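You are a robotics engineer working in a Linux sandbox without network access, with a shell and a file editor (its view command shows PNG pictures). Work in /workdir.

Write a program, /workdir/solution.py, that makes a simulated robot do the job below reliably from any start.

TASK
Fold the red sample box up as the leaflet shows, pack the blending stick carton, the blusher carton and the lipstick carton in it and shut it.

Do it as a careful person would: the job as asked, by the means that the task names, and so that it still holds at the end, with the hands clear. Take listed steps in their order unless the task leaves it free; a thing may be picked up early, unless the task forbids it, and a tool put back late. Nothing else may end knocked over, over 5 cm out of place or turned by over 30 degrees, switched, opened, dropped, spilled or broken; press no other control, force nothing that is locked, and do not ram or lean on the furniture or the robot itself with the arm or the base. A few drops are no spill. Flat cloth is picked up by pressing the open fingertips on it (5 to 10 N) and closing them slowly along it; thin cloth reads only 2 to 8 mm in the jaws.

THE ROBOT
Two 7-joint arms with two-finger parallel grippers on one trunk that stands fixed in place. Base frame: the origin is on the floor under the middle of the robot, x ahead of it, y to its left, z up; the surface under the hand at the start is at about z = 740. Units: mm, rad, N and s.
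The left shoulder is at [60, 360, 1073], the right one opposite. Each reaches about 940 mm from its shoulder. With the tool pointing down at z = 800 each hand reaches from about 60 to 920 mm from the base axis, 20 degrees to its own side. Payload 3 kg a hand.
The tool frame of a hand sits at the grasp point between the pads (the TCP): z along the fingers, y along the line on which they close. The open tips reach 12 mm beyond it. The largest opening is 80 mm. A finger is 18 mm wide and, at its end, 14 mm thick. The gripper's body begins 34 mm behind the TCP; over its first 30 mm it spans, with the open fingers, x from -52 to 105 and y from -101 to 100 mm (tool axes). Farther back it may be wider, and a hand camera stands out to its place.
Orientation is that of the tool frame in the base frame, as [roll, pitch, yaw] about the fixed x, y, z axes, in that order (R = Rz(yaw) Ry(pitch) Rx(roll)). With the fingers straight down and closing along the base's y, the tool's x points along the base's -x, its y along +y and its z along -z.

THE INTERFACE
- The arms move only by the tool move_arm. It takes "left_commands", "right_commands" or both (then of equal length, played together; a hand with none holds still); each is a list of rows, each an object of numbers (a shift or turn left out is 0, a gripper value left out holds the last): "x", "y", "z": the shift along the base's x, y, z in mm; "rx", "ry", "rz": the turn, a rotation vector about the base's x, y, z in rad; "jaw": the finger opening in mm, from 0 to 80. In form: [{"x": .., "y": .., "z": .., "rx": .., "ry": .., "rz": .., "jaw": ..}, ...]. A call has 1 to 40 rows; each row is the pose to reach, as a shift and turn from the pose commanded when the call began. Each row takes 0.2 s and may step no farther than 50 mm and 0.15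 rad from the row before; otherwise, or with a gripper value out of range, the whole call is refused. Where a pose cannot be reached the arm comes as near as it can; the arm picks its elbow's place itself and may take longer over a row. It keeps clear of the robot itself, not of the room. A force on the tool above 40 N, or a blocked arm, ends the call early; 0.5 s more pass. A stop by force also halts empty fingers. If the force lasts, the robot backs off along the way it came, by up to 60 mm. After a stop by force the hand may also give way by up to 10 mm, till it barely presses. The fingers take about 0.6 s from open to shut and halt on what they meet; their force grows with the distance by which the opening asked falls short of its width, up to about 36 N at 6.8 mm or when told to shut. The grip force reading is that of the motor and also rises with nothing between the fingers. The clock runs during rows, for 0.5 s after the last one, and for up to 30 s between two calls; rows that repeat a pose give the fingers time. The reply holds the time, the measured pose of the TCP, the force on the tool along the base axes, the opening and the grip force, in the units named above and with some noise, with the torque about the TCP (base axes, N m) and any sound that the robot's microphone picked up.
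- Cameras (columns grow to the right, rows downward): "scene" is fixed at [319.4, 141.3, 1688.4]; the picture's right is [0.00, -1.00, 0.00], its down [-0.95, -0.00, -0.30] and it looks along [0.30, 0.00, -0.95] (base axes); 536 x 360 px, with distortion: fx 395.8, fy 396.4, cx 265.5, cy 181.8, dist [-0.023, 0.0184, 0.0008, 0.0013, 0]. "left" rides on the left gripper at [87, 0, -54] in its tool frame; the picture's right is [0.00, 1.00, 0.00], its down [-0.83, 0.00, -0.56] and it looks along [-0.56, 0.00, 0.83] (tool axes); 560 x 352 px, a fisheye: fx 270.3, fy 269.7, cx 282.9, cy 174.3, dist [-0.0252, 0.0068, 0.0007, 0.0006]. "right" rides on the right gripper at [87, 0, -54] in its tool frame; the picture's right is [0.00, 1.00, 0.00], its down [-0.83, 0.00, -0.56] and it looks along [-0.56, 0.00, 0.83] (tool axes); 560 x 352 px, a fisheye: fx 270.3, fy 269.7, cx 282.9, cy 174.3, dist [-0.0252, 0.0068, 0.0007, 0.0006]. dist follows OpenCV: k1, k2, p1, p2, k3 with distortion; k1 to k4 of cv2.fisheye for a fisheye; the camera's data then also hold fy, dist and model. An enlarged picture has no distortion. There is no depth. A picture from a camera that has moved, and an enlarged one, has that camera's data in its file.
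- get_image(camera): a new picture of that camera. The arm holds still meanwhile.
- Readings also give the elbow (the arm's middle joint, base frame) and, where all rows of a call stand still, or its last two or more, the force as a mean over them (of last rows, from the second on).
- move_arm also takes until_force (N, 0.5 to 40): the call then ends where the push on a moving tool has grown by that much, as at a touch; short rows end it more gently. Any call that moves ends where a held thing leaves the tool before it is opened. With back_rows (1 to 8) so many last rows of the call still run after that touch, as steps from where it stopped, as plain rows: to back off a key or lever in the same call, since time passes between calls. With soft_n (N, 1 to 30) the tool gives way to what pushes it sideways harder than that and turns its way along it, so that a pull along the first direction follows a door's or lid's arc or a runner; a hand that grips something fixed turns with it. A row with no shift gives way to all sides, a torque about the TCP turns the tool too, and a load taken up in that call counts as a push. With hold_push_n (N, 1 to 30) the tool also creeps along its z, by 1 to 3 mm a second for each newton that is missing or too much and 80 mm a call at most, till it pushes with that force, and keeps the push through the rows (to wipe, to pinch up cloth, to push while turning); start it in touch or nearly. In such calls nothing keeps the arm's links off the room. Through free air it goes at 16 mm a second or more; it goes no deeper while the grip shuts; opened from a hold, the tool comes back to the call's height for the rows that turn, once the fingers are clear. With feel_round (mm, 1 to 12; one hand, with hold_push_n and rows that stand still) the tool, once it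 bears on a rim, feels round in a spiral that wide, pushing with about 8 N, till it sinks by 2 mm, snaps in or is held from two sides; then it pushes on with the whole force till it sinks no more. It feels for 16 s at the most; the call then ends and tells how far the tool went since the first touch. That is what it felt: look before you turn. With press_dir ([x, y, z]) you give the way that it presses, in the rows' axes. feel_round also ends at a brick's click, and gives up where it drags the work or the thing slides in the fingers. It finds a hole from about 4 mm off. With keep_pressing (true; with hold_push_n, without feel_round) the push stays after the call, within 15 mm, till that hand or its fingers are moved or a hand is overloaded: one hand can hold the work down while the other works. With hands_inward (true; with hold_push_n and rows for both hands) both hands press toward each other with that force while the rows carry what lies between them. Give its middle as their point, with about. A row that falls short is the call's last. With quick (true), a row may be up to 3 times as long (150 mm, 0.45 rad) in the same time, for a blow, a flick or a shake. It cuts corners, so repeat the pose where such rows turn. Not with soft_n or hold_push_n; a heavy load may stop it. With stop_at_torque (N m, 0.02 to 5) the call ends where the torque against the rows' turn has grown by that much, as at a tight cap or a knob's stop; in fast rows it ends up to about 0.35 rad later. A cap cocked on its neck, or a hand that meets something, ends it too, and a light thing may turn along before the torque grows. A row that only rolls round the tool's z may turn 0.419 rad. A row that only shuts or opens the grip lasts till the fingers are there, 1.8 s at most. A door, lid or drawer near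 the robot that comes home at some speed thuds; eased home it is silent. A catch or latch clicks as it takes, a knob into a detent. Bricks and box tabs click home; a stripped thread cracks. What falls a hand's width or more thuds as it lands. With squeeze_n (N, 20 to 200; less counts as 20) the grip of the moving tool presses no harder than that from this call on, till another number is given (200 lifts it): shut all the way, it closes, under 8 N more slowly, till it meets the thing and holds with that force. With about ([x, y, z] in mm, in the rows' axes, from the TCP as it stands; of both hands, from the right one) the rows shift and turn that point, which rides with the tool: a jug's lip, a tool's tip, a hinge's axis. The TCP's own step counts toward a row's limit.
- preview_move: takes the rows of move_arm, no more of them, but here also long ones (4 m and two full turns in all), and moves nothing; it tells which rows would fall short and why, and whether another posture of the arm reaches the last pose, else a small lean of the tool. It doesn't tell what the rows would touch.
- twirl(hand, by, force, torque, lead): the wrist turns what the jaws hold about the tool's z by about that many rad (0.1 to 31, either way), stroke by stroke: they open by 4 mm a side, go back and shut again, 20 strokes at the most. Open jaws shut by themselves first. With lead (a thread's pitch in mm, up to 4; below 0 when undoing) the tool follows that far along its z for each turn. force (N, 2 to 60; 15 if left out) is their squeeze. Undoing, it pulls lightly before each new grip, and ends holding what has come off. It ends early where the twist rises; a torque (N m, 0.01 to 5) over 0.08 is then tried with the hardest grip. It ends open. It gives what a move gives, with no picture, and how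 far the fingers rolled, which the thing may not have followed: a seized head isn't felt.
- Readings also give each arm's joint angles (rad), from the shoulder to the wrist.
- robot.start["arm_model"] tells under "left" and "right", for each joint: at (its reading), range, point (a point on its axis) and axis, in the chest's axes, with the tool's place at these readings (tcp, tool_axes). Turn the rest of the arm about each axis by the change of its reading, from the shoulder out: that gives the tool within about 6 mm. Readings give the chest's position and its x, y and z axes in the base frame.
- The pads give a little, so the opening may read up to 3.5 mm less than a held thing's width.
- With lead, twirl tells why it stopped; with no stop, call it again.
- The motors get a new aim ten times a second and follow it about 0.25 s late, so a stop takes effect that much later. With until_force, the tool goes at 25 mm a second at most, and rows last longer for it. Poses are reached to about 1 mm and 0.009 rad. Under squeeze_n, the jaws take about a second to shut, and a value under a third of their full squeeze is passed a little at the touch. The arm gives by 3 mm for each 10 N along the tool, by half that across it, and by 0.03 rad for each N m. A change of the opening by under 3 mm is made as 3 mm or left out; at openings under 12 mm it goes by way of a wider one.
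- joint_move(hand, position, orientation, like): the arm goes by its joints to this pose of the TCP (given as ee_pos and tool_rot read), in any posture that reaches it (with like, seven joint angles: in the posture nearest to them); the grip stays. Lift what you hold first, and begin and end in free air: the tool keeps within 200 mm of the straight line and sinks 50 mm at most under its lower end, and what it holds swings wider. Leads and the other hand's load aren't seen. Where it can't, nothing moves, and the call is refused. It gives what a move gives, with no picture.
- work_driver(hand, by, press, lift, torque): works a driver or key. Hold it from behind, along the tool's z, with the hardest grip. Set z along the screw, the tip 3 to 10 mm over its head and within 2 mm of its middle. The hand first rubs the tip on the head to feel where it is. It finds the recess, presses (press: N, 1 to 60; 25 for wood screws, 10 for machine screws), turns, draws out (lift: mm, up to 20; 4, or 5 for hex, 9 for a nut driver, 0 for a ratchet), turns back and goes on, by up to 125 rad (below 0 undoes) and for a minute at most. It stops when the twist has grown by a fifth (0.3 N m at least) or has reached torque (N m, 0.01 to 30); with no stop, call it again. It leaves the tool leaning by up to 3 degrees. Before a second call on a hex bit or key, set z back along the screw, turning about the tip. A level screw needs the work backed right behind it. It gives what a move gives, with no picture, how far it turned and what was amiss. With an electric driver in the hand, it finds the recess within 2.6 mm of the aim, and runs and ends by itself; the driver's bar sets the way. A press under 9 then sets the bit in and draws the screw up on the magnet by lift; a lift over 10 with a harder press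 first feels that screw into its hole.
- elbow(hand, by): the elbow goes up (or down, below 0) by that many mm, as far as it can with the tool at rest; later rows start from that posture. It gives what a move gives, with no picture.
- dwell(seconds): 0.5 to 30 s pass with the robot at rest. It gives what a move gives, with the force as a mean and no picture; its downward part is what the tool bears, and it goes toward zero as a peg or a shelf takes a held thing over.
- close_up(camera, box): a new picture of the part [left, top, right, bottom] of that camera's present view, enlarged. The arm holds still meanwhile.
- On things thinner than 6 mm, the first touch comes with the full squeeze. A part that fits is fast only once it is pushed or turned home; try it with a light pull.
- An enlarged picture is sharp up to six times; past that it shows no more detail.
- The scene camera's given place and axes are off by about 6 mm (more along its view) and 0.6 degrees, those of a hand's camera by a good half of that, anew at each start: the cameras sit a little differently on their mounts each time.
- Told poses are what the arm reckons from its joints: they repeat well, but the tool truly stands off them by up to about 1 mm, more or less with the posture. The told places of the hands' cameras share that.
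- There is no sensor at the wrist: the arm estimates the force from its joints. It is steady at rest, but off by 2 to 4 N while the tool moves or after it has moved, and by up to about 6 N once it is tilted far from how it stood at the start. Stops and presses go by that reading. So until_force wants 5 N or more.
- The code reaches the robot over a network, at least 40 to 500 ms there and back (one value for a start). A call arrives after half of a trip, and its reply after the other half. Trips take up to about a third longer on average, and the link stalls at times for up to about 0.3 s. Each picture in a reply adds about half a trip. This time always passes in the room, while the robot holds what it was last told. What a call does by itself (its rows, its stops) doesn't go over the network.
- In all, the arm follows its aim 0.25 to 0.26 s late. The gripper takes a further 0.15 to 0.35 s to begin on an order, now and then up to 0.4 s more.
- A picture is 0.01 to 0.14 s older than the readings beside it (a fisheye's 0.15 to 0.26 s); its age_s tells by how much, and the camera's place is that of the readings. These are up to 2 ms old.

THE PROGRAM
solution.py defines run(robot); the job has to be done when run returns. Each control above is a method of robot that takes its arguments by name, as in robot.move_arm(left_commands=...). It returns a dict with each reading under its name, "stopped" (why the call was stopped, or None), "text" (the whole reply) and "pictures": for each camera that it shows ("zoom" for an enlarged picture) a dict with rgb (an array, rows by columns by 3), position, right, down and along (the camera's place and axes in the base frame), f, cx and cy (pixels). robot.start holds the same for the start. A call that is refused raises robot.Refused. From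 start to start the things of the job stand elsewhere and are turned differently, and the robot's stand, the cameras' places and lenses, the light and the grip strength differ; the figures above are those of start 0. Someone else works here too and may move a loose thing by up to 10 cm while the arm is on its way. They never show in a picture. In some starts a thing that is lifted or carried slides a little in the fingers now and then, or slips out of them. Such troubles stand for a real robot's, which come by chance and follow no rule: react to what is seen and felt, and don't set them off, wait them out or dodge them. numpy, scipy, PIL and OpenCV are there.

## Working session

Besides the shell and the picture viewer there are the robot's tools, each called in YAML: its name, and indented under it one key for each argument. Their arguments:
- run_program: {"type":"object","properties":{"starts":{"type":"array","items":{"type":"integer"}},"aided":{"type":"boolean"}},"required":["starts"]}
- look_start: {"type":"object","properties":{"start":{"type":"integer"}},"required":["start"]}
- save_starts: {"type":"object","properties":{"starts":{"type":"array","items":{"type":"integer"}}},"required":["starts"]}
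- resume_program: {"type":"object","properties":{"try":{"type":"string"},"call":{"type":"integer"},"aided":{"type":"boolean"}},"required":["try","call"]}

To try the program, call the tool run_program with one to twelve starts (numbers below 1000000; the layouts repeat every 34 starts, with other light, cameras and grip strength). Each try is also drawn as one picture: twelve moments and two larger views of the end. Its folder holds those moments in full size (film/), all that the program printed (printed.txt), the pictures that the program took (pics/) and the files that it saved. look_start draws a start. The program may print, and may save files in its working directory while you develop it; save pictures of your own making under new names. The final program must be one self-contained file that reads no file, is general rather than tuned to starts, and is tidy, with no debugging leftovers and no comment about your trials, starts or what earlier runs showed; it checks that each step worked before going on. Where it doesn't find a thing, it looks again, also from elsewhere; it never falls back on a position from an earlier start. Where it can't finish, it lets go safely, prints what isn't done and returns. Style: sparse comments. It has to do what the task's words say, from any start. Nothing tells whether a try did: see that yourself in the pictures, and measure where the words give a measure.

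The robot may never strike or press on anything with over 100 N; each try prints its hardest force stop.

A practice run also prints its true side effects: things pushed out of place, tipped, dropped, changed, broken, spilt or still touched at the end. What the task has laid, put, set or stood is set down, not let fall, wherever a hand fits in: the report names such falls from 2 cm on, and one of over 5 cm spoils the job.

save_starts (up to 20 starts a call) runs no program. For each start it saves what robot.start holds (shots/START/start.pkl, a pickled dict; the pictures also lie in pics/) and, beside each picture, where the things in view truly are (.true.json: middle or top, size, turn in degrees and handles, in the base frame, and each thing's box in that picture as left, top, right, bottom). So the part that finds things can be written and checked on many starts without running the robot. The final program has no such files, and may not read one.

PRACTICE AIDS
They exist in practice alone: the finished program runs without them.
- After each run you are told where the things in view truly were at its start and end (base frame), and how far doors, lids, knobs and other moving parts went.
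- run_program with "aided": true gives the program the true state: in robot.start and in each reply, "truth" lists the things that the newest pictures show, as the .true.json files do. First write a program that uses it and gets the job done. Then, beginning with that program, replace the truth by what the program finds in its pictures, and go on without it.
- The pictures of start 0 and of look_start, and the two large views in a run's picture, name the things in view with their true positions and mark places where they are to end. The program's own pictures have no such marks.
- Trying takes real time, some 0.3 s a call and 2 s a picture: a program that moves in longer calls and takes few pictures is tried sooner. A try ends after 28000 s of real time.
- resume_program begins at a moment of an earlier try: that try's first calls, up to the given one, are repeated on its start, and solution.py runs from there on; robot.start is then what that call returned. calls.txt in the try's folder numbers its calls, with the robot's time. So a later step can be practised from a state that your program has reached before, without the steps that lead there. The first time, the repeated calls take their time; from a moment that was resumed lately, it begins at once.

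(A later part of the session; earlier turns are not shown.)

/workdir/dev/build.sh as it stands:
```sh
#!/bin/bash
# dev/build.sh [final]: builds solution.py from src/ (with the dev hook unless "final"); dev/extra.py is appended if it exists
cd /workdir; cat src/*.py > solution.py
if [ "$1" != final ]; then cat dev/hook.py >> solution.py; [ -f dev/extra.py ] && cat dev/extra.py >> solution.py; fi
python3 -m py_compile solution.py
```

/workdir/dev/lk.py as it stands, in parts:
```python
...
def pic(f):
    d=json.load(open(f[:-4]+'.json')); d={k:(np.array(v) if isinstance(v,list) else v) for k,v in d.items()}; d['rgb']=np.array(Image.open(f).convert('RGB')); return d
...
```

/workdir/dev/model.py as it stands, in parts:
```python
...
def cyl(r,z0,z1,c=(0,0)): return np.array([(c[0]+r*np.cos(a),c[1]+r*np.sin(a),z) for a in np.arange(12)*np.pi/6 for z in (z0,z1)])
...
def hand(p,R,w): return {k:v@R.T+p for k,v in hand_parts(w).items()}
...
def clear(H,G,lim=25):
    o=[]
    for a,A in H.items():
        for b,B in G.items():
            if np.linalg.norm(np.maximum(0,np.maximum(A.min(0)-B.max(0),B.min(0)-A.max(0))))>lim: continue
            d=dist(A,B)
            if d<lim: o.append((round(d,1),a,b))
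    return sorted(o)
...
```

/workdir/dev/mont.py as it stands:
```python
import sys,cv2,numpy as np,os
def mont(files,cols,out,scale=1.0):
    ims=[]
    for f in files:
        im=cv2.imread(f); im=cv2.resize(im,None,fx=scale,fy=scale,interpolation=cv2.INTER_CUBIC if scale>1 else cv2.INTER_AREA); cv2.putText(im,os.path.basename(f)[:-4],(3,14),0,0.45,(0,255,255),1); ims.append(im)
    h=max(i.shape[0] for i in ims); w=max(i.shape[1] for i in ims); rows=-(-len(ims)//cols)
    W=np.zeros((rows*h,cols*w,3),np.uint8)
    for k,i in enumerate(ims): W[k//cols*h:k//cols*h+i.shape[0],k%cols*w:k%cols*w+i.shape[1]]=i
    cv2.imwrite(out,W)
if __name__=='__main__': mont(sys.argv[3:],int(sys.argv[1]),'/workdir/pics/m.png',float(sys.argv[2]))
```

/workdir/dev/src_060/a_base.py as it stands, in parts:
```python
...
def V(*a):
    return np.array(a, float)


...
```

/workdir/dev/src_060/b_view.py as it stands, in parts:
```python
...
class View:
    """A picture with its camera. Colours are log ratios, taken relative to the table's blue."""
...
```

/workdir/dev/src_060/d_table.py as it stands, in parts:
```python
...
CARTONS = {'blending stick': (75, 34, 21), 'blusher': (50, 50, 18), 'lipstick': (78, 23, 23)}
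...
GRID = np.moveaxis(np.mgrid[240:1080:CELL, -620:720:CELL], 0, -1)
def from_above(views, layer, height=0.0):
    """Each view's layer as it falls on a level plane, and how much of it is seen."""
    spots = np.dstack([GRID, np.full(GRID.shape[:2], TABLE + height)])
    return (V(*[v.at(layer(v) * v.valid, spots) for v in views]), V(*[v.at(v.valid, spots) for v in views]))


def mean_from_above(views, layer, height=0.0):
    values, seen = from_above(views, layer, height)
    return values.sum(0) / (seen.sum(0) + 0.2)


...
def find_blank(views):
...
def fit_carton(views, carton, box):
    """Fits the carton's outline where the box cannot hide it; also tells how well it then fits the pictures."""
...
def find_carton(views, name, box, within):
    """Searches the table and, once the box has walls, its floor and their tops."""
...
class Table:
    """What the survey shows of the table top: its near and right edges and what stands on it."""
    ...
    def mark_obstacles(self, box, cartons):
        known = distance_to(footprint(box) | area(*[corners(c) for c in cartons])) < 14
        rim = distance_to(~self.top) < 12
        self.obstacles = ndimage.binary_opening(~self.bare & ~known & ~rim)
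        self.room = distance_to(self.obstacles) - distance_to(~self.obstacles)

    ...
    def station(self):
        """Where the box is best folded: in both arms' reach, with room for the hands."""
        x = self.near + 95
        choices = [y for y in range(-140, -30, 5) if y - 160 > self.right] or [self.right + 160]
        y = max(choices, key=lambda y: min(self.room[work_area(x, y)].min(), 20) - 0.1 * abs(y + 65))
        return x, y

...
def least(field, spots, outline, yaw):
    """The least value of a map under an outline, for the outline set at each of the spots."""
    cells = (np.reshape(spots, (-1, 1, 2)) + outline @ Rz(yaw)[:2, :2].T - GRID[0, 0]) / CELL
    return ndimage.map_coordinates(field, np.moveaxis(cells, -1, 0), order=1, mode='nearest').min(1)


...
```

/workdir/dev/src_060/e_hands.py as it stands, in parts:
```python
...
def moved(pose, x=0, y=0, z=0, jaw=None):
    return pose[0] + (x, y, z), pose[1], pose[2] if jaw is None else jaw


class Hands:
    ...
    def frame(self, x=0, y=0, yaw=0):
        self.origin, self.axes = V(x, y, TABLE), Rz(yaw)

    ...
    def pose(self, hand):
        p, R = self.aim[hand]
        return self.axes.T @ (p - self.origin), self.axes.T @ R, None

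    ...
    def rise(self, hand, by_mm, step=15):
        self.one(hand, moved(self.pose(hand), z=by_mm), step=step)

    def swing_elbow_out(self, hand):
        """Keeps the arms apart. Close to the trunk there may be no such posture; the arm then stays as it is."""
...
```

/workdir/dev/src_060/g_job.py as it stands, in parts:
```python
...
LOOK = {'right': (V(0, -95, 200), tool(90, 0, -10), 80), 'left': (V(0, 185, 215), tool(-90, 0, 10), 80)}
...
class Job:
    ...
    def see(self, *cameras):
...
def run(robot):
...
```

View /workdir/pics/m.png

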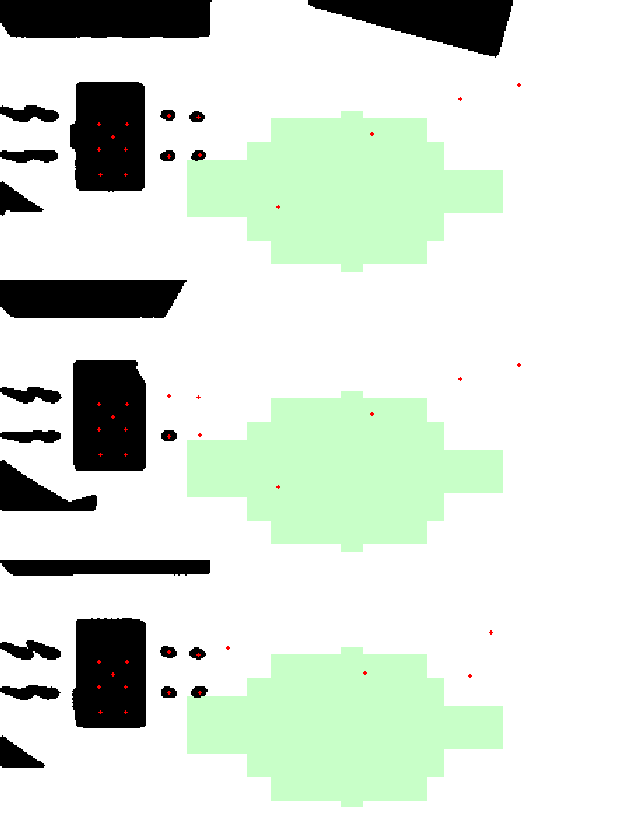

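```bash
cd /workdir && cat src/b_view.py && cat dev/lk.py && ls runs/056_start58/pics | head -20 | tr '\n' ' '; du -sh runs; ls -d runs/*/table.pkl | wc -l
```

```text
# ---------------------------------------------------------------- pictures

class View:
    """A picture with its camera. Colours are log ratios, taken relative to the table's blue."""

    def __init__(self, camera, picture, blue=None, mount=np.zeros(6)):
        self.camera, self.picture, self.mount = camera, picture, mount
        self.rgb = picture['rgb'].astype(np.float32)
        log = np.log(cv2.GaussianBlur(self.rgb, (0, 0), 0.8) + 8)
        colour = np.dstack([log[..., 0] - log[..., 1], log[..., 2] - log[..., 1], log[..., 1]])
        self.valid = np.ones(self.rgb.shape[:2], np.float32)
        if picture.get('model') == 'fisheye':
            v, u = np.indices(self.valid.shape)
            self.valid[np.hypot(u - picture['cx'], v - picture['cy']) > picture['f']] = 0
            self.valid[v - picture['cy'] > 0.27 * picture['f']] = 0
        self.blue = self.table_colour(colour) if blue is None else blue
        near = (abs(colour - self.blue) < (0.09, 0.07, 0.7)).all(-1) & (self.valid > 0)
        if near.sum() > 3000:
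            self.blue = np.median(colour[near], axis=0)
        self.colour = colour - self.blue
        self.table = self.like((0, 0), (0.07, 0.06))
        self.red = np.clip((self.colour[..., 0] - 0.65) / 0.2, 0, 1)
        self.vote = (2 * self.red - 1) * self.valid
        self.redness = self.rgb[..., 0] - np.exp(self.blue[0] + 0.55) * self.rgb[..., 1]

    def table_colour(self, colour):
        x, y = np.mgrid[480:800:6, -450:450:6]
        spots = np.dstack([x, y, np.full(x.shape, TABLE)])
        seen = self.at(colour, spots)[self.at(self.valid, spots) > 0.9]
        seen = seen[seen[:, 1] - seen[:, 0] > np.percentile(seen[:, 1] - seen[:, 0], 92) - 0.12]
        return np.median(seen, axis=0)

    def like(self, hue, spread):
        off = (self.colour[..., :2] - np.float32(hue)) / np.float32(spread)
        return np.exp(-0.5 * (off ** 2).sum(-1) ** 2)

    def place(self, mount=None):
        """The camera's position and axes, set right by the error of its mount."""
        mount = self.mount if mount is None else mount
        axes = V(self.picture['right'], self.picture['down'], self.picture['along']).T
        return self.picture['position'] + axes @ mount[:3], axes @ Rx(mount[3]) @ Ry(mount[4]) @ Rz(mount[5])

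    def project(self, points, mount=None):
        position, axes = self.place(mount)
        x, y, z = np.moveaxis((points - position) @ axes, -1, 0)
        pic, k = self.picture, self.picture.get('dist')
        if pic.get('model') == 'fisheye':
            r = np.maximum(np.hypot(x, y), 1e-9)
            t = np.arctan2(r, z)
            scale = t * (1 + k[0] * t ** 2 + k[1] * t ** 4 + k[2] * t ** 6 + k[3] * t ** 8) / r
            u, v = x * scale, y * scale
        else:
            u, v = x / np.maximum(z, 1), y / np.maximum(z, 1)
            if k is not None:
                r2 = u * u + v * v
                g = 1 + k[0] * r2 + k[1] * r2 ** 2 + k[4] * r2 ** 3
                u, v = (u * g + 2 * k[2] * u * v + k[3] * (r2 + 2 * u * u),
                        v * g + 2 * k[3] * u * v + k[2] * (r2 + 2 * v * v))
        return np.stack([pic['f'] * u + pic['cx'], pic.get('fy', pic['f']) * v + pic['cy']], -1)

    def at(self, image, points):
        return sample(image, self.project(points))


def sample(image, pixels):
    grid = np.clip(np.atleast_2d(pixels), -10, 5000).astype(np.float32)
    grid = grid if grid.ndim == 3 else grid[:, None]
    out = cv2.remap(image.astype(np.float32, copy=False), grid, None, cv2.INTER_LINEAR)
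    return out.reshape(pixels.shape[:-1] + image.shape[2:])


import glob,json,pickle,os,re,time
exec(''.join(open(f).read() for f in sorted(glob.glob('/workdir/src/*.py'))))
from PIL import Image
K={'side+':'rs','side-':'ls','front ear+':'rfe','front ear-':'lfe','back ear+':'rbe','back ear-':'lbe','front wall':'fw','wall top':'wt','inner wall':'iw','back wall':'bw','lid':'l','flap':'lf','wing+':'rlw','wing-':'llw'}
def sh(n): return (''.join(w[0] for w in n[14:].split()) or 'box') if n.startswith('red sample box') else n
def pic(f):
    d=json.load(open(f[:-4]+'.json')); d={k:(np.array(v) if isinstance(v,list) else v) for k,v in d.items()}; d['rgb']=np.array(Image.open(f).convert('RGB')); return d
def states(run): return sorted(int(re.findall(r'state_(\d+)',f)[0]) for f in glob.glob(f'/workdir/runs/{run}/state_*.pkl'))
def state(run,n): return pickle.load(open(f'/workdir/runs/{run}/state_{n}.pkl','rb'))
def looks(run,n,k=2):
    R=[json.loads(l) for l in open(f'/workdir/runs/{run}/log.jsonl')]; G=[r['n'] for r in R if r['control']=='get_image']
    P=sorted((f for f in glob.glob(f'/workdir/runs/{run}/pics/*.png') if re.match(r'\d+_(left|right|scene)',os.path.basename(f))),key=lambda f:int(os.path.basename(f).split('_')[0]))[-len(G):]
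    S=states(run); st=state(run,min([m for m in S if m>=n] or S[-1:])); i=G.index(n); T={}
    for r in R:
        if r['n']<=n and r['truth']: t=r['truth']; T.update({sh(x['name']):x for x in (t['things'] if isinstance(t,dict) else t)})
    vs=[]
    for f in P[i-k+1:i+1]:
        c=f[:-4].split('_')[-1]; vs.append(View(c,pic(f),st['blue'][c],st['mount'][c])); vs[-1].file=f
    prev=[m for m in S if m<n]
    return vs,st,(state(run,prev[-1]) if prev else None),T
def true_box(b,T):
    b=dict(b); b.update({n:T[k]['now'] for n,k in K.items() if k in T}); b.update(x=T['box']['centre'][0],y=T['box']['centre'][1],yaw=T['box']['yaw']); return b
def draw(v,box,col=(0,255,0),im=None,S=2):
    if im is None: im=cv2.resize(v.rgb.astype(np.uint8)[...,::-1].copy(),None,fx=S,fy=S,interpolation=cv2.INTER_CUBIC)
    _,_,px,_,bare=visible_rim(v,box)
    for p,b in zip(px,bare): cv2.circle(im,tuple(np.int32((p+0.5)*S)),1,col if b else (255,255,0),-1)
    return im
000_left.json 000_left.png 000_right.json 000_right.png 000_scene.json 000_scene.png 011_scene.json 011_scene.png 013_right.json 013_right.png 014_left.json 014_left.png 018_right.json 018_right.png 019_left.json 019_left.png 023_right.json 023_right.png 024_left.json 024_left.png 2.6G	runs
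67
```

```bash
cd /workdir && cat > dev/sv.py <<'E'
exec(open('/workdir/dev/lk.py').read())
def survey(run):
    P=sorted((f for f in glob.glob(f'/workdir/runs/{run}/pics/*.png') if re.match(r'\d+_(left|right|scene)',os.path.basename(f)) and not os.path.basename(f).startswith('000')),key=lambda f:int(os.path.basename(f).split('_')[0]))[:7]
    blue={}; vs=[]
    for f in P:
        c=f[:-4].split('_')[-1]; vs.append(View(c,pic(f),blue.get(c))); blue.setdefault(c,vs[-1].blue)
    return vs
def things(run):
    T={}
    if not os.path.exists(f'/workdir/runs/{run}/log.jsonl'): return T
    for i,l in enumerate(open(f'/workdir/runs/{run}/log.jsonl')):
        if i>20: break
        t=json.loads(l)['truth']; t=t['things'] if isinstance(t,dict) else t
        for x in t or []:
            if not x['name'].startswith('red sample box '): T[(x['name'],*np.round(x['centre'][:2]).astype(int).tolist())]=x
    return T
E
cat > /tmp/t.py <<'E'
exec(open('/workdir/dev/sv.py').read())
vs=survey('056_start58')
rows=[]
for v in vs:
    a=v.rgb.astype(np.uint8)[...,::-1]; b=np.dstack([np.uint8(v.table*v.valid*255)]*3)
    rows.append(np.vstack([cv2.resize(a,(320,200)),cv2.resize(b,(320,200))])); print(v.camera,v.blue.round(2))
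rows.append(np.zeros_like(rows[0]))
cv2.imwrite('/workdir/pics/m.png',np.vstack([np.hstack(rows[:4]),np.hstack(rows[4:])]))
E
python3 /tmp/t.py
```

```text
scene [-0.03  0.04  4.33]
right [-0.2   0.14  5.02]
left [-0.21  0.14  4.94]
right [-0.21  0.15  4.96]
left [-0.2   0.14  4.92]
right [-0.21  0.15  4.96]
left [-0.21  0.15  4.84]
```

View /workdir/pics/m.png

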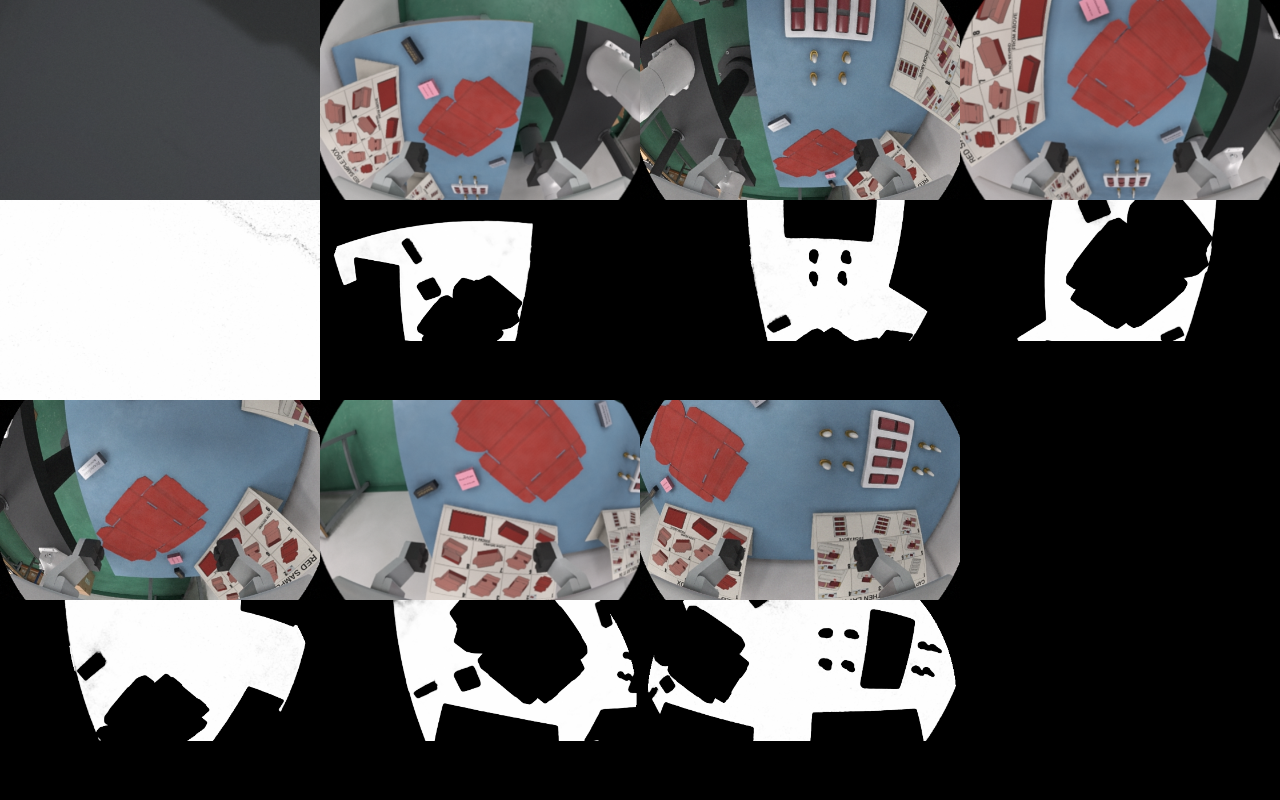

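```bash
cd /workdir && cat runs/056_start58/pics/000_scene.json | tr -d '\n ' | cut -c1-400; echo; cat runs/056_start58/pics/011_scene.json | tr -d '\n ' | cut -c1-400; echo; python3 - <<'E'
import glob,numpy as np,os,json,collections
from PIL import Image
res=collections.defaultdict(list)
for f in sorted(glob.glob('runs/*/pics/*_scene.png')+glob.glob('shots/*/pics/*_scene.png')):
    a=np.array(Image.open(f).convert('RGB')).astype(float)
    blue=((a[...,2]>a[...,0]*1.25)&(a[...,2]>60)).mean()
    res[blue<0.05].append((f,round(blue,3),round(a.std(),1)))
print(len(res[False]),res[True]); print(sorted(res[False],key=lambda r:r[1])[:4])
# any blank hand pictures?
n=0
for f in sorted(glob.glob('runs/0[56]*/pics/0[0-2]*_left.png')+glob.glob('runs/0[56]*/pics/0[0-2]*_right.png')):
    a=np.array(Image.open(f).convert('RGB').resize((70,44))).astype(float)[:28,10:60]; n+=1
    if a.std((0,1)).max()<12: print(f,a.std())
print(n)
E
python3 dev/mont.py 3 0.7 runs/056_start58/pics/000_scene.png runs/056_start58/pics/011_scene.png runs/056_start58/film/01_*.png
```

```text
{"position":[104.8,662.7,1159.1],"right":[-0.8512,-0.5248,0.0],"down":[-0.1788,0.2901,-0.9401],"along":[0.4934,-0.8003,-0.3408],"f":469.0,"cx":265.5,"cy":181.8,"fy":469.6,"dist":[-0.023,0.0184,0.0008,0.0013,0],"model":"radial","age_s":0.089}

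{"position":[104.8,662.7,1159.1],"right":[-0.8512,-0.5248,0.0],"down":[-0.1788,0.2901,-0.9401],"along":[0.4934,-0.8003,-0.3408],"f":469.0,"cx":265.5,"cy":181.8,"fy":469.6,"dist":[-0.023,0.0184,0.0008,0.0013,0],"model":"radial","age_s":0.083}

340 [('runs/050_start9/pics/007_scene.png', np.float64(0.046), np.float64(60.0)), ('runs/056_start58/pics/011_scene.png', np.float64(0.0), np.float64(5.3))]
[('runs/050_start9/pics/000_scene.png', np.float64(0.097), np.float64(63.0)), ('shots/9/pics/000_scene.png', np.float64(0.097), np.float64(63.0)), ('runs/055_start12/pics/000_scene.png', np.float64(0.124), np.float64(58.2)), ('shots/12/pics/000_scene.png', np.float64(0.124), np.float64(58.2))]
815
```

View /workdir/pics/m.png

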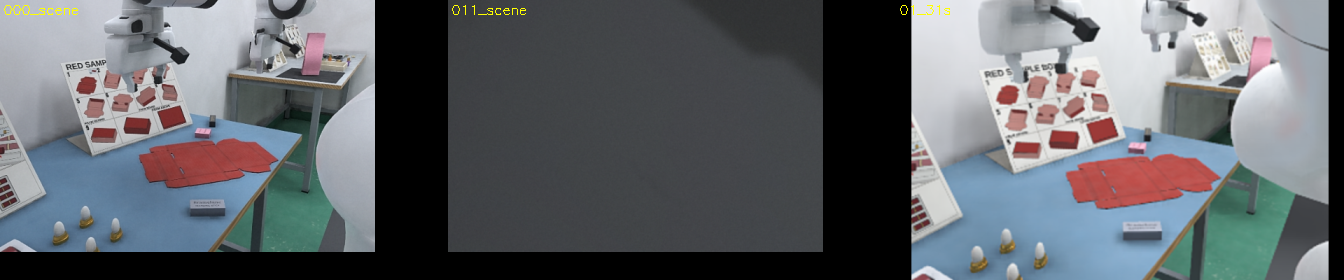

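```bash
cd /workdir && nproc && cat > /tmp/t.py <<'E'
exec(open('/workdir/dev/sv.py').read())
from multiprocessing import Pool
cv2.setNumThreads(1)
def one(run):
    out=[]
    T=things(run)
    for use in (0,1):
        vs=survey(run)[use:]
        box=find_blank(vs); tb=Table(vs)
        C={n:find_carton(vs,n,box,tb.top) for n in CARTONS} if box else {}
        if not box or not all(C.values()): out.append(None); continue
        tb.mark_obstacles(box,C.values())
        heads=[k for k in T if k[0].startswith('gold') and k[2]<420]
        hr=[float(least(tb.room,V(k[1],k[2]),V((0,0)),0)[0]) for k in heads]
        ce=[min(np.hypot(c['x']-k[1],c['y']-k[2]) for k in T if k[0].startswith(n)) for n,c in C.items() if any(k[0].startswith(n) for k in T)]
        st=tb.station()
        seen=from_above(vs,lambda v:v.table)[1].max(0)>0.5
        reach=tb.top&(GRID[...,0]<tb.near+450)&(GRID[...,1]<600)
        out.append(dict(b=V(box['x'],box['y'],box['yaw']),near=tb.near,right=tb.right,st=st,hr=max(hr,default=np.nan),ce=max(ce,default=np.nan),C=C,unseen=(reach&~seen).sum()*9/100,obs=(tb.obstacles&reach).sum()*9/100))
    a,b=out
    if not a or not b: return f'{run} FAIL {bool(a)} {bool(b)}'
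    dc=max(np.hypot(a['C'][n]['x']-b['C'][n]['x'],a['C'][n]['y']-b['C'][n]['y']) for n in CARTONS)
    return f"{run[4:]} db{abs(a['b']-b['b']).max():.1f} dc{dc:.0f} n{a['near']-b['near']:.0f} r{a['right']-b['right']:.0f} y{a['st'][1]:.0f}/{b['st'][1]:.0f} h{a['hr']:.0f}/{b['hr']:.0f} un{a['unseen']:.0f}/{b['unseen']:.0f} ob{a['obs']:.0f}/{b['obs']:.0f}"
runs=[os.path.basename(r) for r in sorted(glob.glob('/workdir/runs/05[4568]_*')+glob.glob('/workdir/runs/060_*'))]
with Pool(os.cpu_count()) as p:
    for s in p.imap(one,runs): print(s.replace('start',''),flush=True)
E
OMP_NUM_THREADS=1 OPENBLAS_NUM_THREADS=1 timeout 570 python3 /tmp/t.py
```

```text
2
35 db0.0 dc0 n0 r-3 y-75/-75 h-11/-11 un0/0 ob431/439
36 db0.0 dc0 n0 r0 y-80/-80 h-12/-12 un0/0 ob455/460
37 db0.0 dc1 n0 r0 y-125/-125 h-12/-12 un0/0 ob518/519
38 db0.1 dc0 n0 r0 y-65/-65 hnan/nan un0/0 ob175/182
40 db0.0 dc1 n0 r0 y-65/-65 h-8/-8 un0/0 ob283/285
41 db0.1 dc1 n0 r0 y-80/-75 h-10/-11 un0/0 ob434/447
42 db0.0 dc0 n0 r0 y-65/-65 hnan/nan un0/0 ob73/80
43 db0.0 dc0 n0 r0 y-65/-65 h-12/-12 un28/28 ob359/359
44 db0.1 dc1 n0 r-3 y-65/-65 hnan/nan un0/0 ob168/172
59 db0.0 dc1 n0 r0 y-65/-65 hnan/nan un0/0 ob74/78
12 db0.0 dc1 n0 r3 y-75/-75 hnan/nan un0/0 ob482/484
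14 db0.1 dc0 n0 r0 y-65/-65 hnan/nan un0/0 ob288/291
15 db0.0 dc1 n0 r0 y-65/-65 hnan/nan un0/0 ob334/342
16 db0.1 dc1 n0 r0 y-75/-75 hnan/nan un0/22 ob433/450
17 db0.1 dc2 n0 r3 y-65/-65 hnan/nan un0/0 ob175/186
18 db0.0 dc1 n0 r0 y-65/-65 hnan/nan un0/0 ob305/320
19 db0.0 dc1 n0 r0 y-80/-80 hnan/nan un0/0 ob552/560
20 db0.1 dc0 n0 r0 y-125/-125 hnan/nan un0/0 ob476/495
21 db0.0 dc0 n0 r0 y-80/-80 hnan/nan un0/0 ob452/452
22 db0.0 dc0 n0 r0 y-65/-65 hnan/nan un0/0 ob311/316
24 db0.0 dc1 n0 r0 y-125/-125 hnan/nan un0/29 ob576/608
26 db0.1 dc1 n0 r0 y-75/-75 hnan/nan un0/0 ob421/427
27 db0.0 dc1 n3 r0 y-80/-75 h-11/-11 un0/0 ob444/438
28 db0.1 dc1 n0 r0 y-125/-125 h-11/-11 un0/0 ob487/497
29 db0.1 dc1 n0 r0 y-65/-65 h-10/-10 un0/0 ob301/308
31 db0.1 dc0 n0 r0 y-65/-65 h-11/-11 un0/33 ob292/323
32 db0.0 dc0 n0 r0 y-65/-65 h-10/-10 un0/0 ob305/309
33 db0.1 dc0 n0 r0 y-65/-65 h-12/-12 un0/28 ob328/351
45 db360.1 dc1 n0 r0 y-125/-125 h-9/-11 un0/0 ob469/503
48 db0.0 dc1 n0 r0 y-65/-65 hnan/nan un0/0 ob290/297
50 db0.0 dc0 n3 r0 y-75/-75 h-10/-10 un0/32 ob434/454
54 db0.0 dc0 n0 r0 y-125/-125 h-11/-11 un0/0 ob478/494
56 db360.0 dc0 n0 r0 y-65/-65 h-12/-12 un0/0 ob313/322
58 db0.0 dc0 n-3 r-165 y-65/-125 h89/-12 un33/30 ob461/624
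110 db0.1 dc1 n0 r0 y-65/-65 hnan/nan un0/0 ob72/80
111 db0.0 dc0 n0 r0 y-65/-65 h-12/-12 un0/24 ob343/361
112 db0.0 dc1 n0 r0 y-65/-65 hnan/nan un0/0 ob186/186
113 db0.0 dc1 n3 r0 y-125/-125 h-11/-11 un0/0 ob464/479
114 db0.0 dc0 n0 r0 y-75/-75 h-11/-11 un0/0 ob467/470
115 db0.0 dc1 n0 r0 y-125/-125 h-12/-12 un0/0 ob487/499
116 db0.1 dc0 n3 r0 y-65/-65 hnan/nan un0/0 ob295/287
117 db0.1 dc1 n0 r0 y-65/-65 h-10/-10 un0/0 ob337/340
3400 db0.0 dc0 n3 r0 y-65/-65 hnan/nan un0/0 ob82/79
3413 db0.0 dc2 n0 r0 y-125/-125 hnan/nan un0/0 ob514/514
3414 db0.1 dc1 n0 r0 y-65/-65 hnan/nan un0/0 ob287/310
3416 db0.0 dc1 n0 r0 y-75/-75 hnan/nan un0/20 ob436/451
3419 db0.0 dc0 n0 r0 y-80/-80 hnan/nan un0/0 ob555/569
3420 db0.1 dc0 n3 r0 y-125/-125 hnan/nan un0/0 ob493/498
3421 db0.1 dc1 n3 r3 y-75/-75 hnan/nan un0/0 ob440/434
3423 db0.0 dc1 n0 r0 y-80/-80 hnan/nan un0/0 ob448/463
3424 db0.0 dc1 n0 r0 y-125/-125 hnan/nan un0/28 ob551/599
3425 db0.0 dc0 n0 r0 y-65/-65 hnan/nan un0/0 ob68/77
3427 db0.0 dc0 n0 r0 y-75/-75 hnan/nan un0/0 ob430/440
3430 db0.0 dc0 n0 r0 y-75/-75 hnan/nan un0/0 ob433/442
```

```bash
cd /workdir && cat > /tmp/t.py <<'E'
exec(open('/workdir/dev/sv.py').read())
ims=[]
for run in ('056_start31','060_start3424'):
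    vs=survey(run)[1:]
    box=find_blank(vs); tb=Table(vs); C=[find_carton(vs,n,box,tb.top) for n in CARTONS]; tb.mark_obstacles(box,C)
    val,seen=from_above(vs,lambda v:v.table)
    im=np.dstack([mean_from_above(vs,lambda v:v.rgb[...,k]) for k in (2,1,0)]).astype(np.uint8)
    im[tb.obstacles]//=3; im[seen.max(0)<0.5]=(0,255,255); im[~tb.top]//=2
    ims.append(im[:220][::-1,::-1])
cv2.imwrite('/workdir/pics/m.png',cv2.resize(np.vstack(ims),None,fx=1.6,fy=1.6))
E
python3 /tmp/t.py; grep -n "scene" src/*.py
```

```text
src/d_table.py:130:    close = [v for v in views if v.camera != 'scene']
src/g_job.py:39:                views += self.see('scene')
```

View /workdir/pics/m.png

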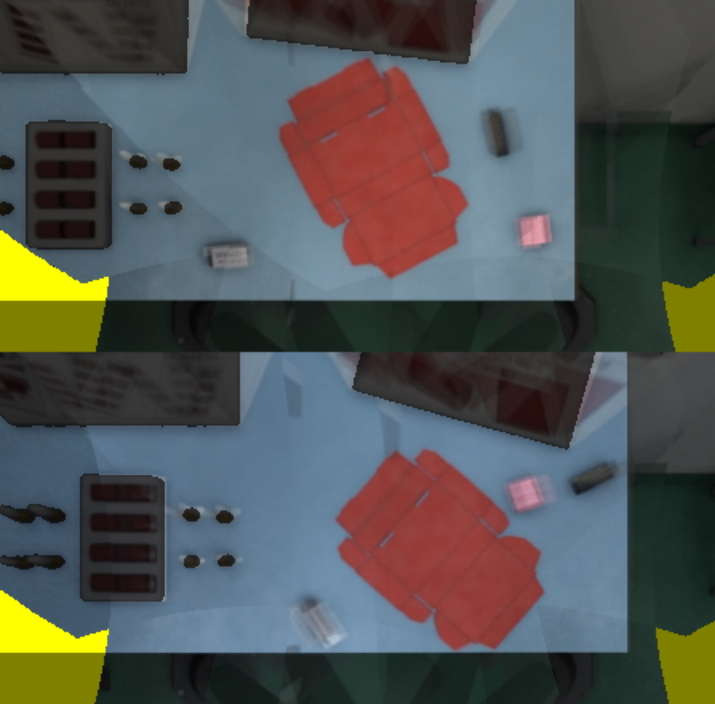

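```bash
cd /workdir && cat > /tmp/t.py <<'E'
import sys,json; sys.path.insert(0,'/workdir/dev')
from model import *
r={}; R=[]
for l in open('/workdir/runs/056_start58/log.jsonl'):
    r={**r,**json.loads(l)}
    if r['left_ee_pos'][2]<900 and r['left_ee_pos'][1]>60 and r['n']>60 and r['tag'].split(':')[0] not in ('pick','put','lower'): R.append(r)
head={'h':cyl(12,740,785,(507,294))}
for dy in (0,-15,-30,-45):
    best={}
    for r in R:
        H=hand(V(*r['left_ee_pos'])+V(0,dy,0),Rot.from_euler('xyz',r['left_tool_rot']).as_matrix(),r['left_gripper_width'])
        c=clear(H,head,60)
        if c: k=r['tag'].split(':')[0]; best[k]=min(best.get(k,(99,)),c[0][:2])
    print(-65+dy,sorted(best.items(),key=lambda kv:kv[1])[:4])
E
python3 /tmp/t.py
python3 - <<'E'
exec(open('/workdir/dev/sub.py').read())
import re
def sub(p,a,b):
    t=open(p).read(); assert t.count(a)==1,(p,a); open(p,'w').write(t.replace(a,b))
sub('/workdir/src/g_job.py',"                views += self.see('scene')\n","")
sub('/workdir/src/d_table.py',"""    close = [v for v in views if v.camera != 'scene']
    carton, quality = max((fit_carton(close, c""","""    carton, quality = max((fit_carton(views, c""")
E
grep -n "fisheye\|'model'" src/*.py; sed -n 1,30p src/a_base.py
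```

```text
-65 [('flap_in', (11.2, 'cam')), ('hold', (15.0, 'cam')), ('lift', (33.4, 'cam')), ('fold_over', (33.7, 'cam'))]
-80 [('flap_in', (11.0, 'cam')), ('hold', (14.9, 'cam')), ('back_wall_up', (42.8, 'cam')), ('lift', (44.4, 'cam'))]
-95 [('flap_in', (12.4, 'cam')), ('hold', (20.6, 'cam')), ('back_wall_up', (48.6, 'cam')), ('leave_side', (56.3, 'cam'))]
-110 [('flap_in', (20.1, 'cam')), ('hold', (28.0, 'cam')), ('back_wall_up', (57.8, 'cam')), ('leave_side', (59.4, 'cam'))]
src/b_view.py:12:        if picture.get('model') == 'fisheye':
src/b_view.py:47:        if pic.get('model') == 'fisheye':
"""Folds the red sample box, packs the three cartons in it and shuts it.

The blank is first turned so that its lid points to the left and one side overhangs the table's
edge. The right hand then works from the front wall's end and the left hand from the lid's end.
Box frame: origin in the middle of the base, y toward the lid, z up from the table top.
Lengths are in mm, angles in degrees.
"""
import itertools
import re

import cv2
import numpy as np
from scipy import ndimage
from scipy.spatial import ConvexHull
from scipy.spatial.transform import Rotation

TABLE = 740.0
CARD = 2.8
DOWN = np.diag([-1.0, 1.0, -1.0])


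class GiveUp(Exception):
    """The job cannot be finished."""


class Stopped(Exception):
    """A move ended early."""


def V(*a):
```

```bash
cd /workdir && cat > dev/extra.py <<'E'

def _work(job):
    h=job.hands
    def show(tag):
        r=h.reading; print(tag,np.round(r['right_ee_pos']),np.round(r['right_joint angles'],2),np.round(r['right_elbow']),[l[:260] for l in r['text'].split('\n') if not l.startswith(('left_','right_','clock','chest'))])
    def tr(tag,f):
        try: f(); show(tag+' ok')
        except Stopped as e: show(tag+' STOPPED '+str(e))
    h.frame(438,-135,0); show('start')
    p,R=h.aim['right']
    print(h.robot.preview_move(right_commands=[{'z':40.},{'z':80.},{'z':112.}])['text'])
    tr('lift',lambda:h.rise('right',112,step=40))
    tr('swing',lambda:h.swing_elbow_out('right'))
    tr('lift',lambda:h.one('right',moved(h.pose('right'),z=190-h.pose('right')[0][2])))
    tr('look',lambda:h.one('right',LOOK['right']))
Job.work=_work
E
dev/build.sh
```

```text
(no output)
```

resume_program:
  try: "062_start33"
  call: 293

```text
start 33: the program ran to its end; ended at 471 s after 5 calls; force stops 1, the hardest at 40 N; side effects: none; picture: runs/063_start33/film.png
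truly, at the start (base frame, mm): red sample box middle [502.0, -24.0, 741.0], turned -67.0 degrees; blending stick carton middle [408.0, 162.0, 750.0], turned 93.0 degrees; red sample box inside top [504.0, -23.0, 743.0], turned -67.0 degrees; blusher carton middle [483.0, -261.0, 749.0], turned 132.0 degrees; lipstick carton middle [601.0, -210.0, 751.0], turned 44.0 degrees; red sample box left lid wing middle [605.0, 130.0, 741.0], turned to 0.0 degrees (shut 90.0, open 0.0); red sample box left back ear middle [531.0, 110.0, 741.0], turned to 0.0 degrees (shut 90.0, open 0.0); red sample box left side middle [459.0, 80.0, 741.0], turned to 0.0 degrees (shut 90.0, open 0.0); red sample box lid middle [642.0, 34.0, 741.0], turned to -0.0 degrees (shut 90.0, open 0.0); red sample box back wall middle [575.0, 6.0, 741.0], turned to -0.0 degrees (shut 90.0, open 0.0); red sample box lid flap middle [705.0, 61.0, 741.0], turned to 0.0 degrees (shut 90.0, open 0.0); gold applicator head middle [588.0, 397.0, 762.0], turned -96.0 degrees; gold applicator head middle [507.0, 394.0, 762.0], turned -78.0 degrees; red sample box left front ear middle [385.0, 49.0, 741.0], turned to -0.0 degrees (shut 90.0, open 0.0); gold applicator head middle [592.0, 459.0, 762.0], turned -100.0 degrees; red sample box right front ear middle [472.0, -159.0, 741.0], turned to -0.0 degrees (shut 90.0, open 0.0)
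truly, at the end (base frame, mm): red sample box middle [438.0, -135.0, 741.0], turned 0.0 degrees; blending stick carton middle [410.0, 290.0, 750.0], turned 180.0 degrees; red sample box inside top [438.0, -134.0, 743.0], turned 0.0 degrees; blusher carton middle [636.0, -286.0, 749.0], turned -179.0 degrees; lipstick carton middle [699.0, -217.0, 751.0], turned 0.0 degrees; red sample box left back ear middle [338.0, -59.0, 763.0], turned to -17.8 degrees (shut 90.0, open 0.0); red sample box left side middle [346.0, -135.0, 763.0], turned to 88.2 degrees (shut 90.0, open 0.0); red sample box left front ear middle [373.0, -187.0, 764.0], turned to 93.2 degrees (shut 90.0, open 0.0); red sample box back wall middle [438.0, -57.0, 742.0], turned to 0.0 degrees (shut 90.0, open 0.0); red sample box left lid wing middle [336.0, 18.0, 742.0], turned to 0.3 degrees (shut 90.0, open 0.0); red sample box lid middle [438.0, 16.0, 742.0], turned to -0.0 degrees (shut 90.0, open 0.0); red sample box front wall middle [438.0, -214.0, 742.0], turned to 0.1 degrees (shut 90.0, open 0.0); red sample box wall top middle [438.0, -238.0, 742.0], turned to 0.5 degrees (shut 90.0, open 0.0); red sample box right front ear middle [504.0, -189.0, 765.0], turned to 88.6 degrees (shut 90.0, open 0.0); red sample box right side middle [531.0, -135.0, 763.0], turned to 85.7 degrees (shut 90.0, open 0.0); red sample box inner wall middle [438.0, -263.0, 742.0], turned to -0.0 degrees (shut 90.0, open 0.0)
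truly, parts that move: red sample box left lid wing turns from 90 (shut) to 0 (open) degrees: 0 at the start, 0 to 0.3 on the way, 0.3 at the end; red sample box left back ear turns from 90 (shut) to 0 (open) degrees: 0 at the start, -40.3 to 0.1 on the way, -17.8 at the end; red sample box left side turns from 90 (shut) to 0 (open) degrees: 0 at the start, -0.2 to 149.5 on the way, 88.2 at the end; red sample box lid turns from 90 (shut) to 0 (open) degrees: -0 at the start, -0 to 0.1 on the way, -0 at the end; red sample box back wall turns from 90 (shut) to 0 (open) degrees: -0 at the start, -0.1 to 0.1 on the way, 0 at the end; red sample box lid flap turns from 90 (shut) to 0 (open) degrees: 0 at the start, 0 to 0.3 on the way, 0.3 at the end; red sample box left front ear turns from 90 (shut) to 0 (open) degrees: -0 at the start, -40.3 to 160.1 on the way, 93.2 at the end; red sample box right front ear turns from 90 (shut) to 0 (open) degrees: -0 at the start, -24.3 to 155 on the way, 88.6 at the end
start [ 368. -216.  818.] [-1.27  0.61  1.22  2.83 -1.21  0.32 -0.46] [ 194. -531. 1317.] ["left joints allow a turn about the tool's z of: [4.014, -3.665]", 'stops so far: 1, the hardest at 40 N']
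right hand would fall short: row 1, 2, 3 (row 1: the arm would meet the robot's body; short by 20.0 mm and 0.0 rad; another posture of the arm reaches the last pose)
lift STOPPED a hand fell short of its pose [ 368. -216.  820.] [-1.28  0.61  1.23  2.83 -1.2   0.33 -0.46] [ 192. -532. 1317.] ["right hand out of reach, approached as far as the arm can: row 1 (row 1: the arm would meet the robot's body; short by 36.0 mm and 0.0 rad)", "right joints allow a turn about the tool's z of: [0.0, -3.316]", 'stops so far: 1, the hardest at 40 N']
swing ok [ 368. -216.  820.] [-1.34  0.72  1.26  2.82 -1.31  0.44 -0.4 ] [ 189. -563. 1294.] ['stops so far: 1, the hardest at 40 N']
lift STOPPED a hand fell short of its pose [ 368. -216.  825.] [-1.36  0.72  1.29  2.83 -1.29  0.44 -0.42] [ 184. -564. 1296.] ["right hand out of reach, approached as far as the arm can: row 1 (row 1: the arm would meet the robot's body; short by 32.0 mm and 0.0 rad)", "right joints allow a turn about the tool's z of: [0.0, -3.316]", 'stops so far: 1, the hardest at 40 N']
look ok [ 438. -230.  940.] [-1.59  0.9   1.76  2.66 -0.95  0.93 -0.62] [ 137. -600. 1281.] ["right joints allow a turn about the tool's z of: [3.316, -3.142]", 'stops so far: 1, the hardest at 40 N']
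```

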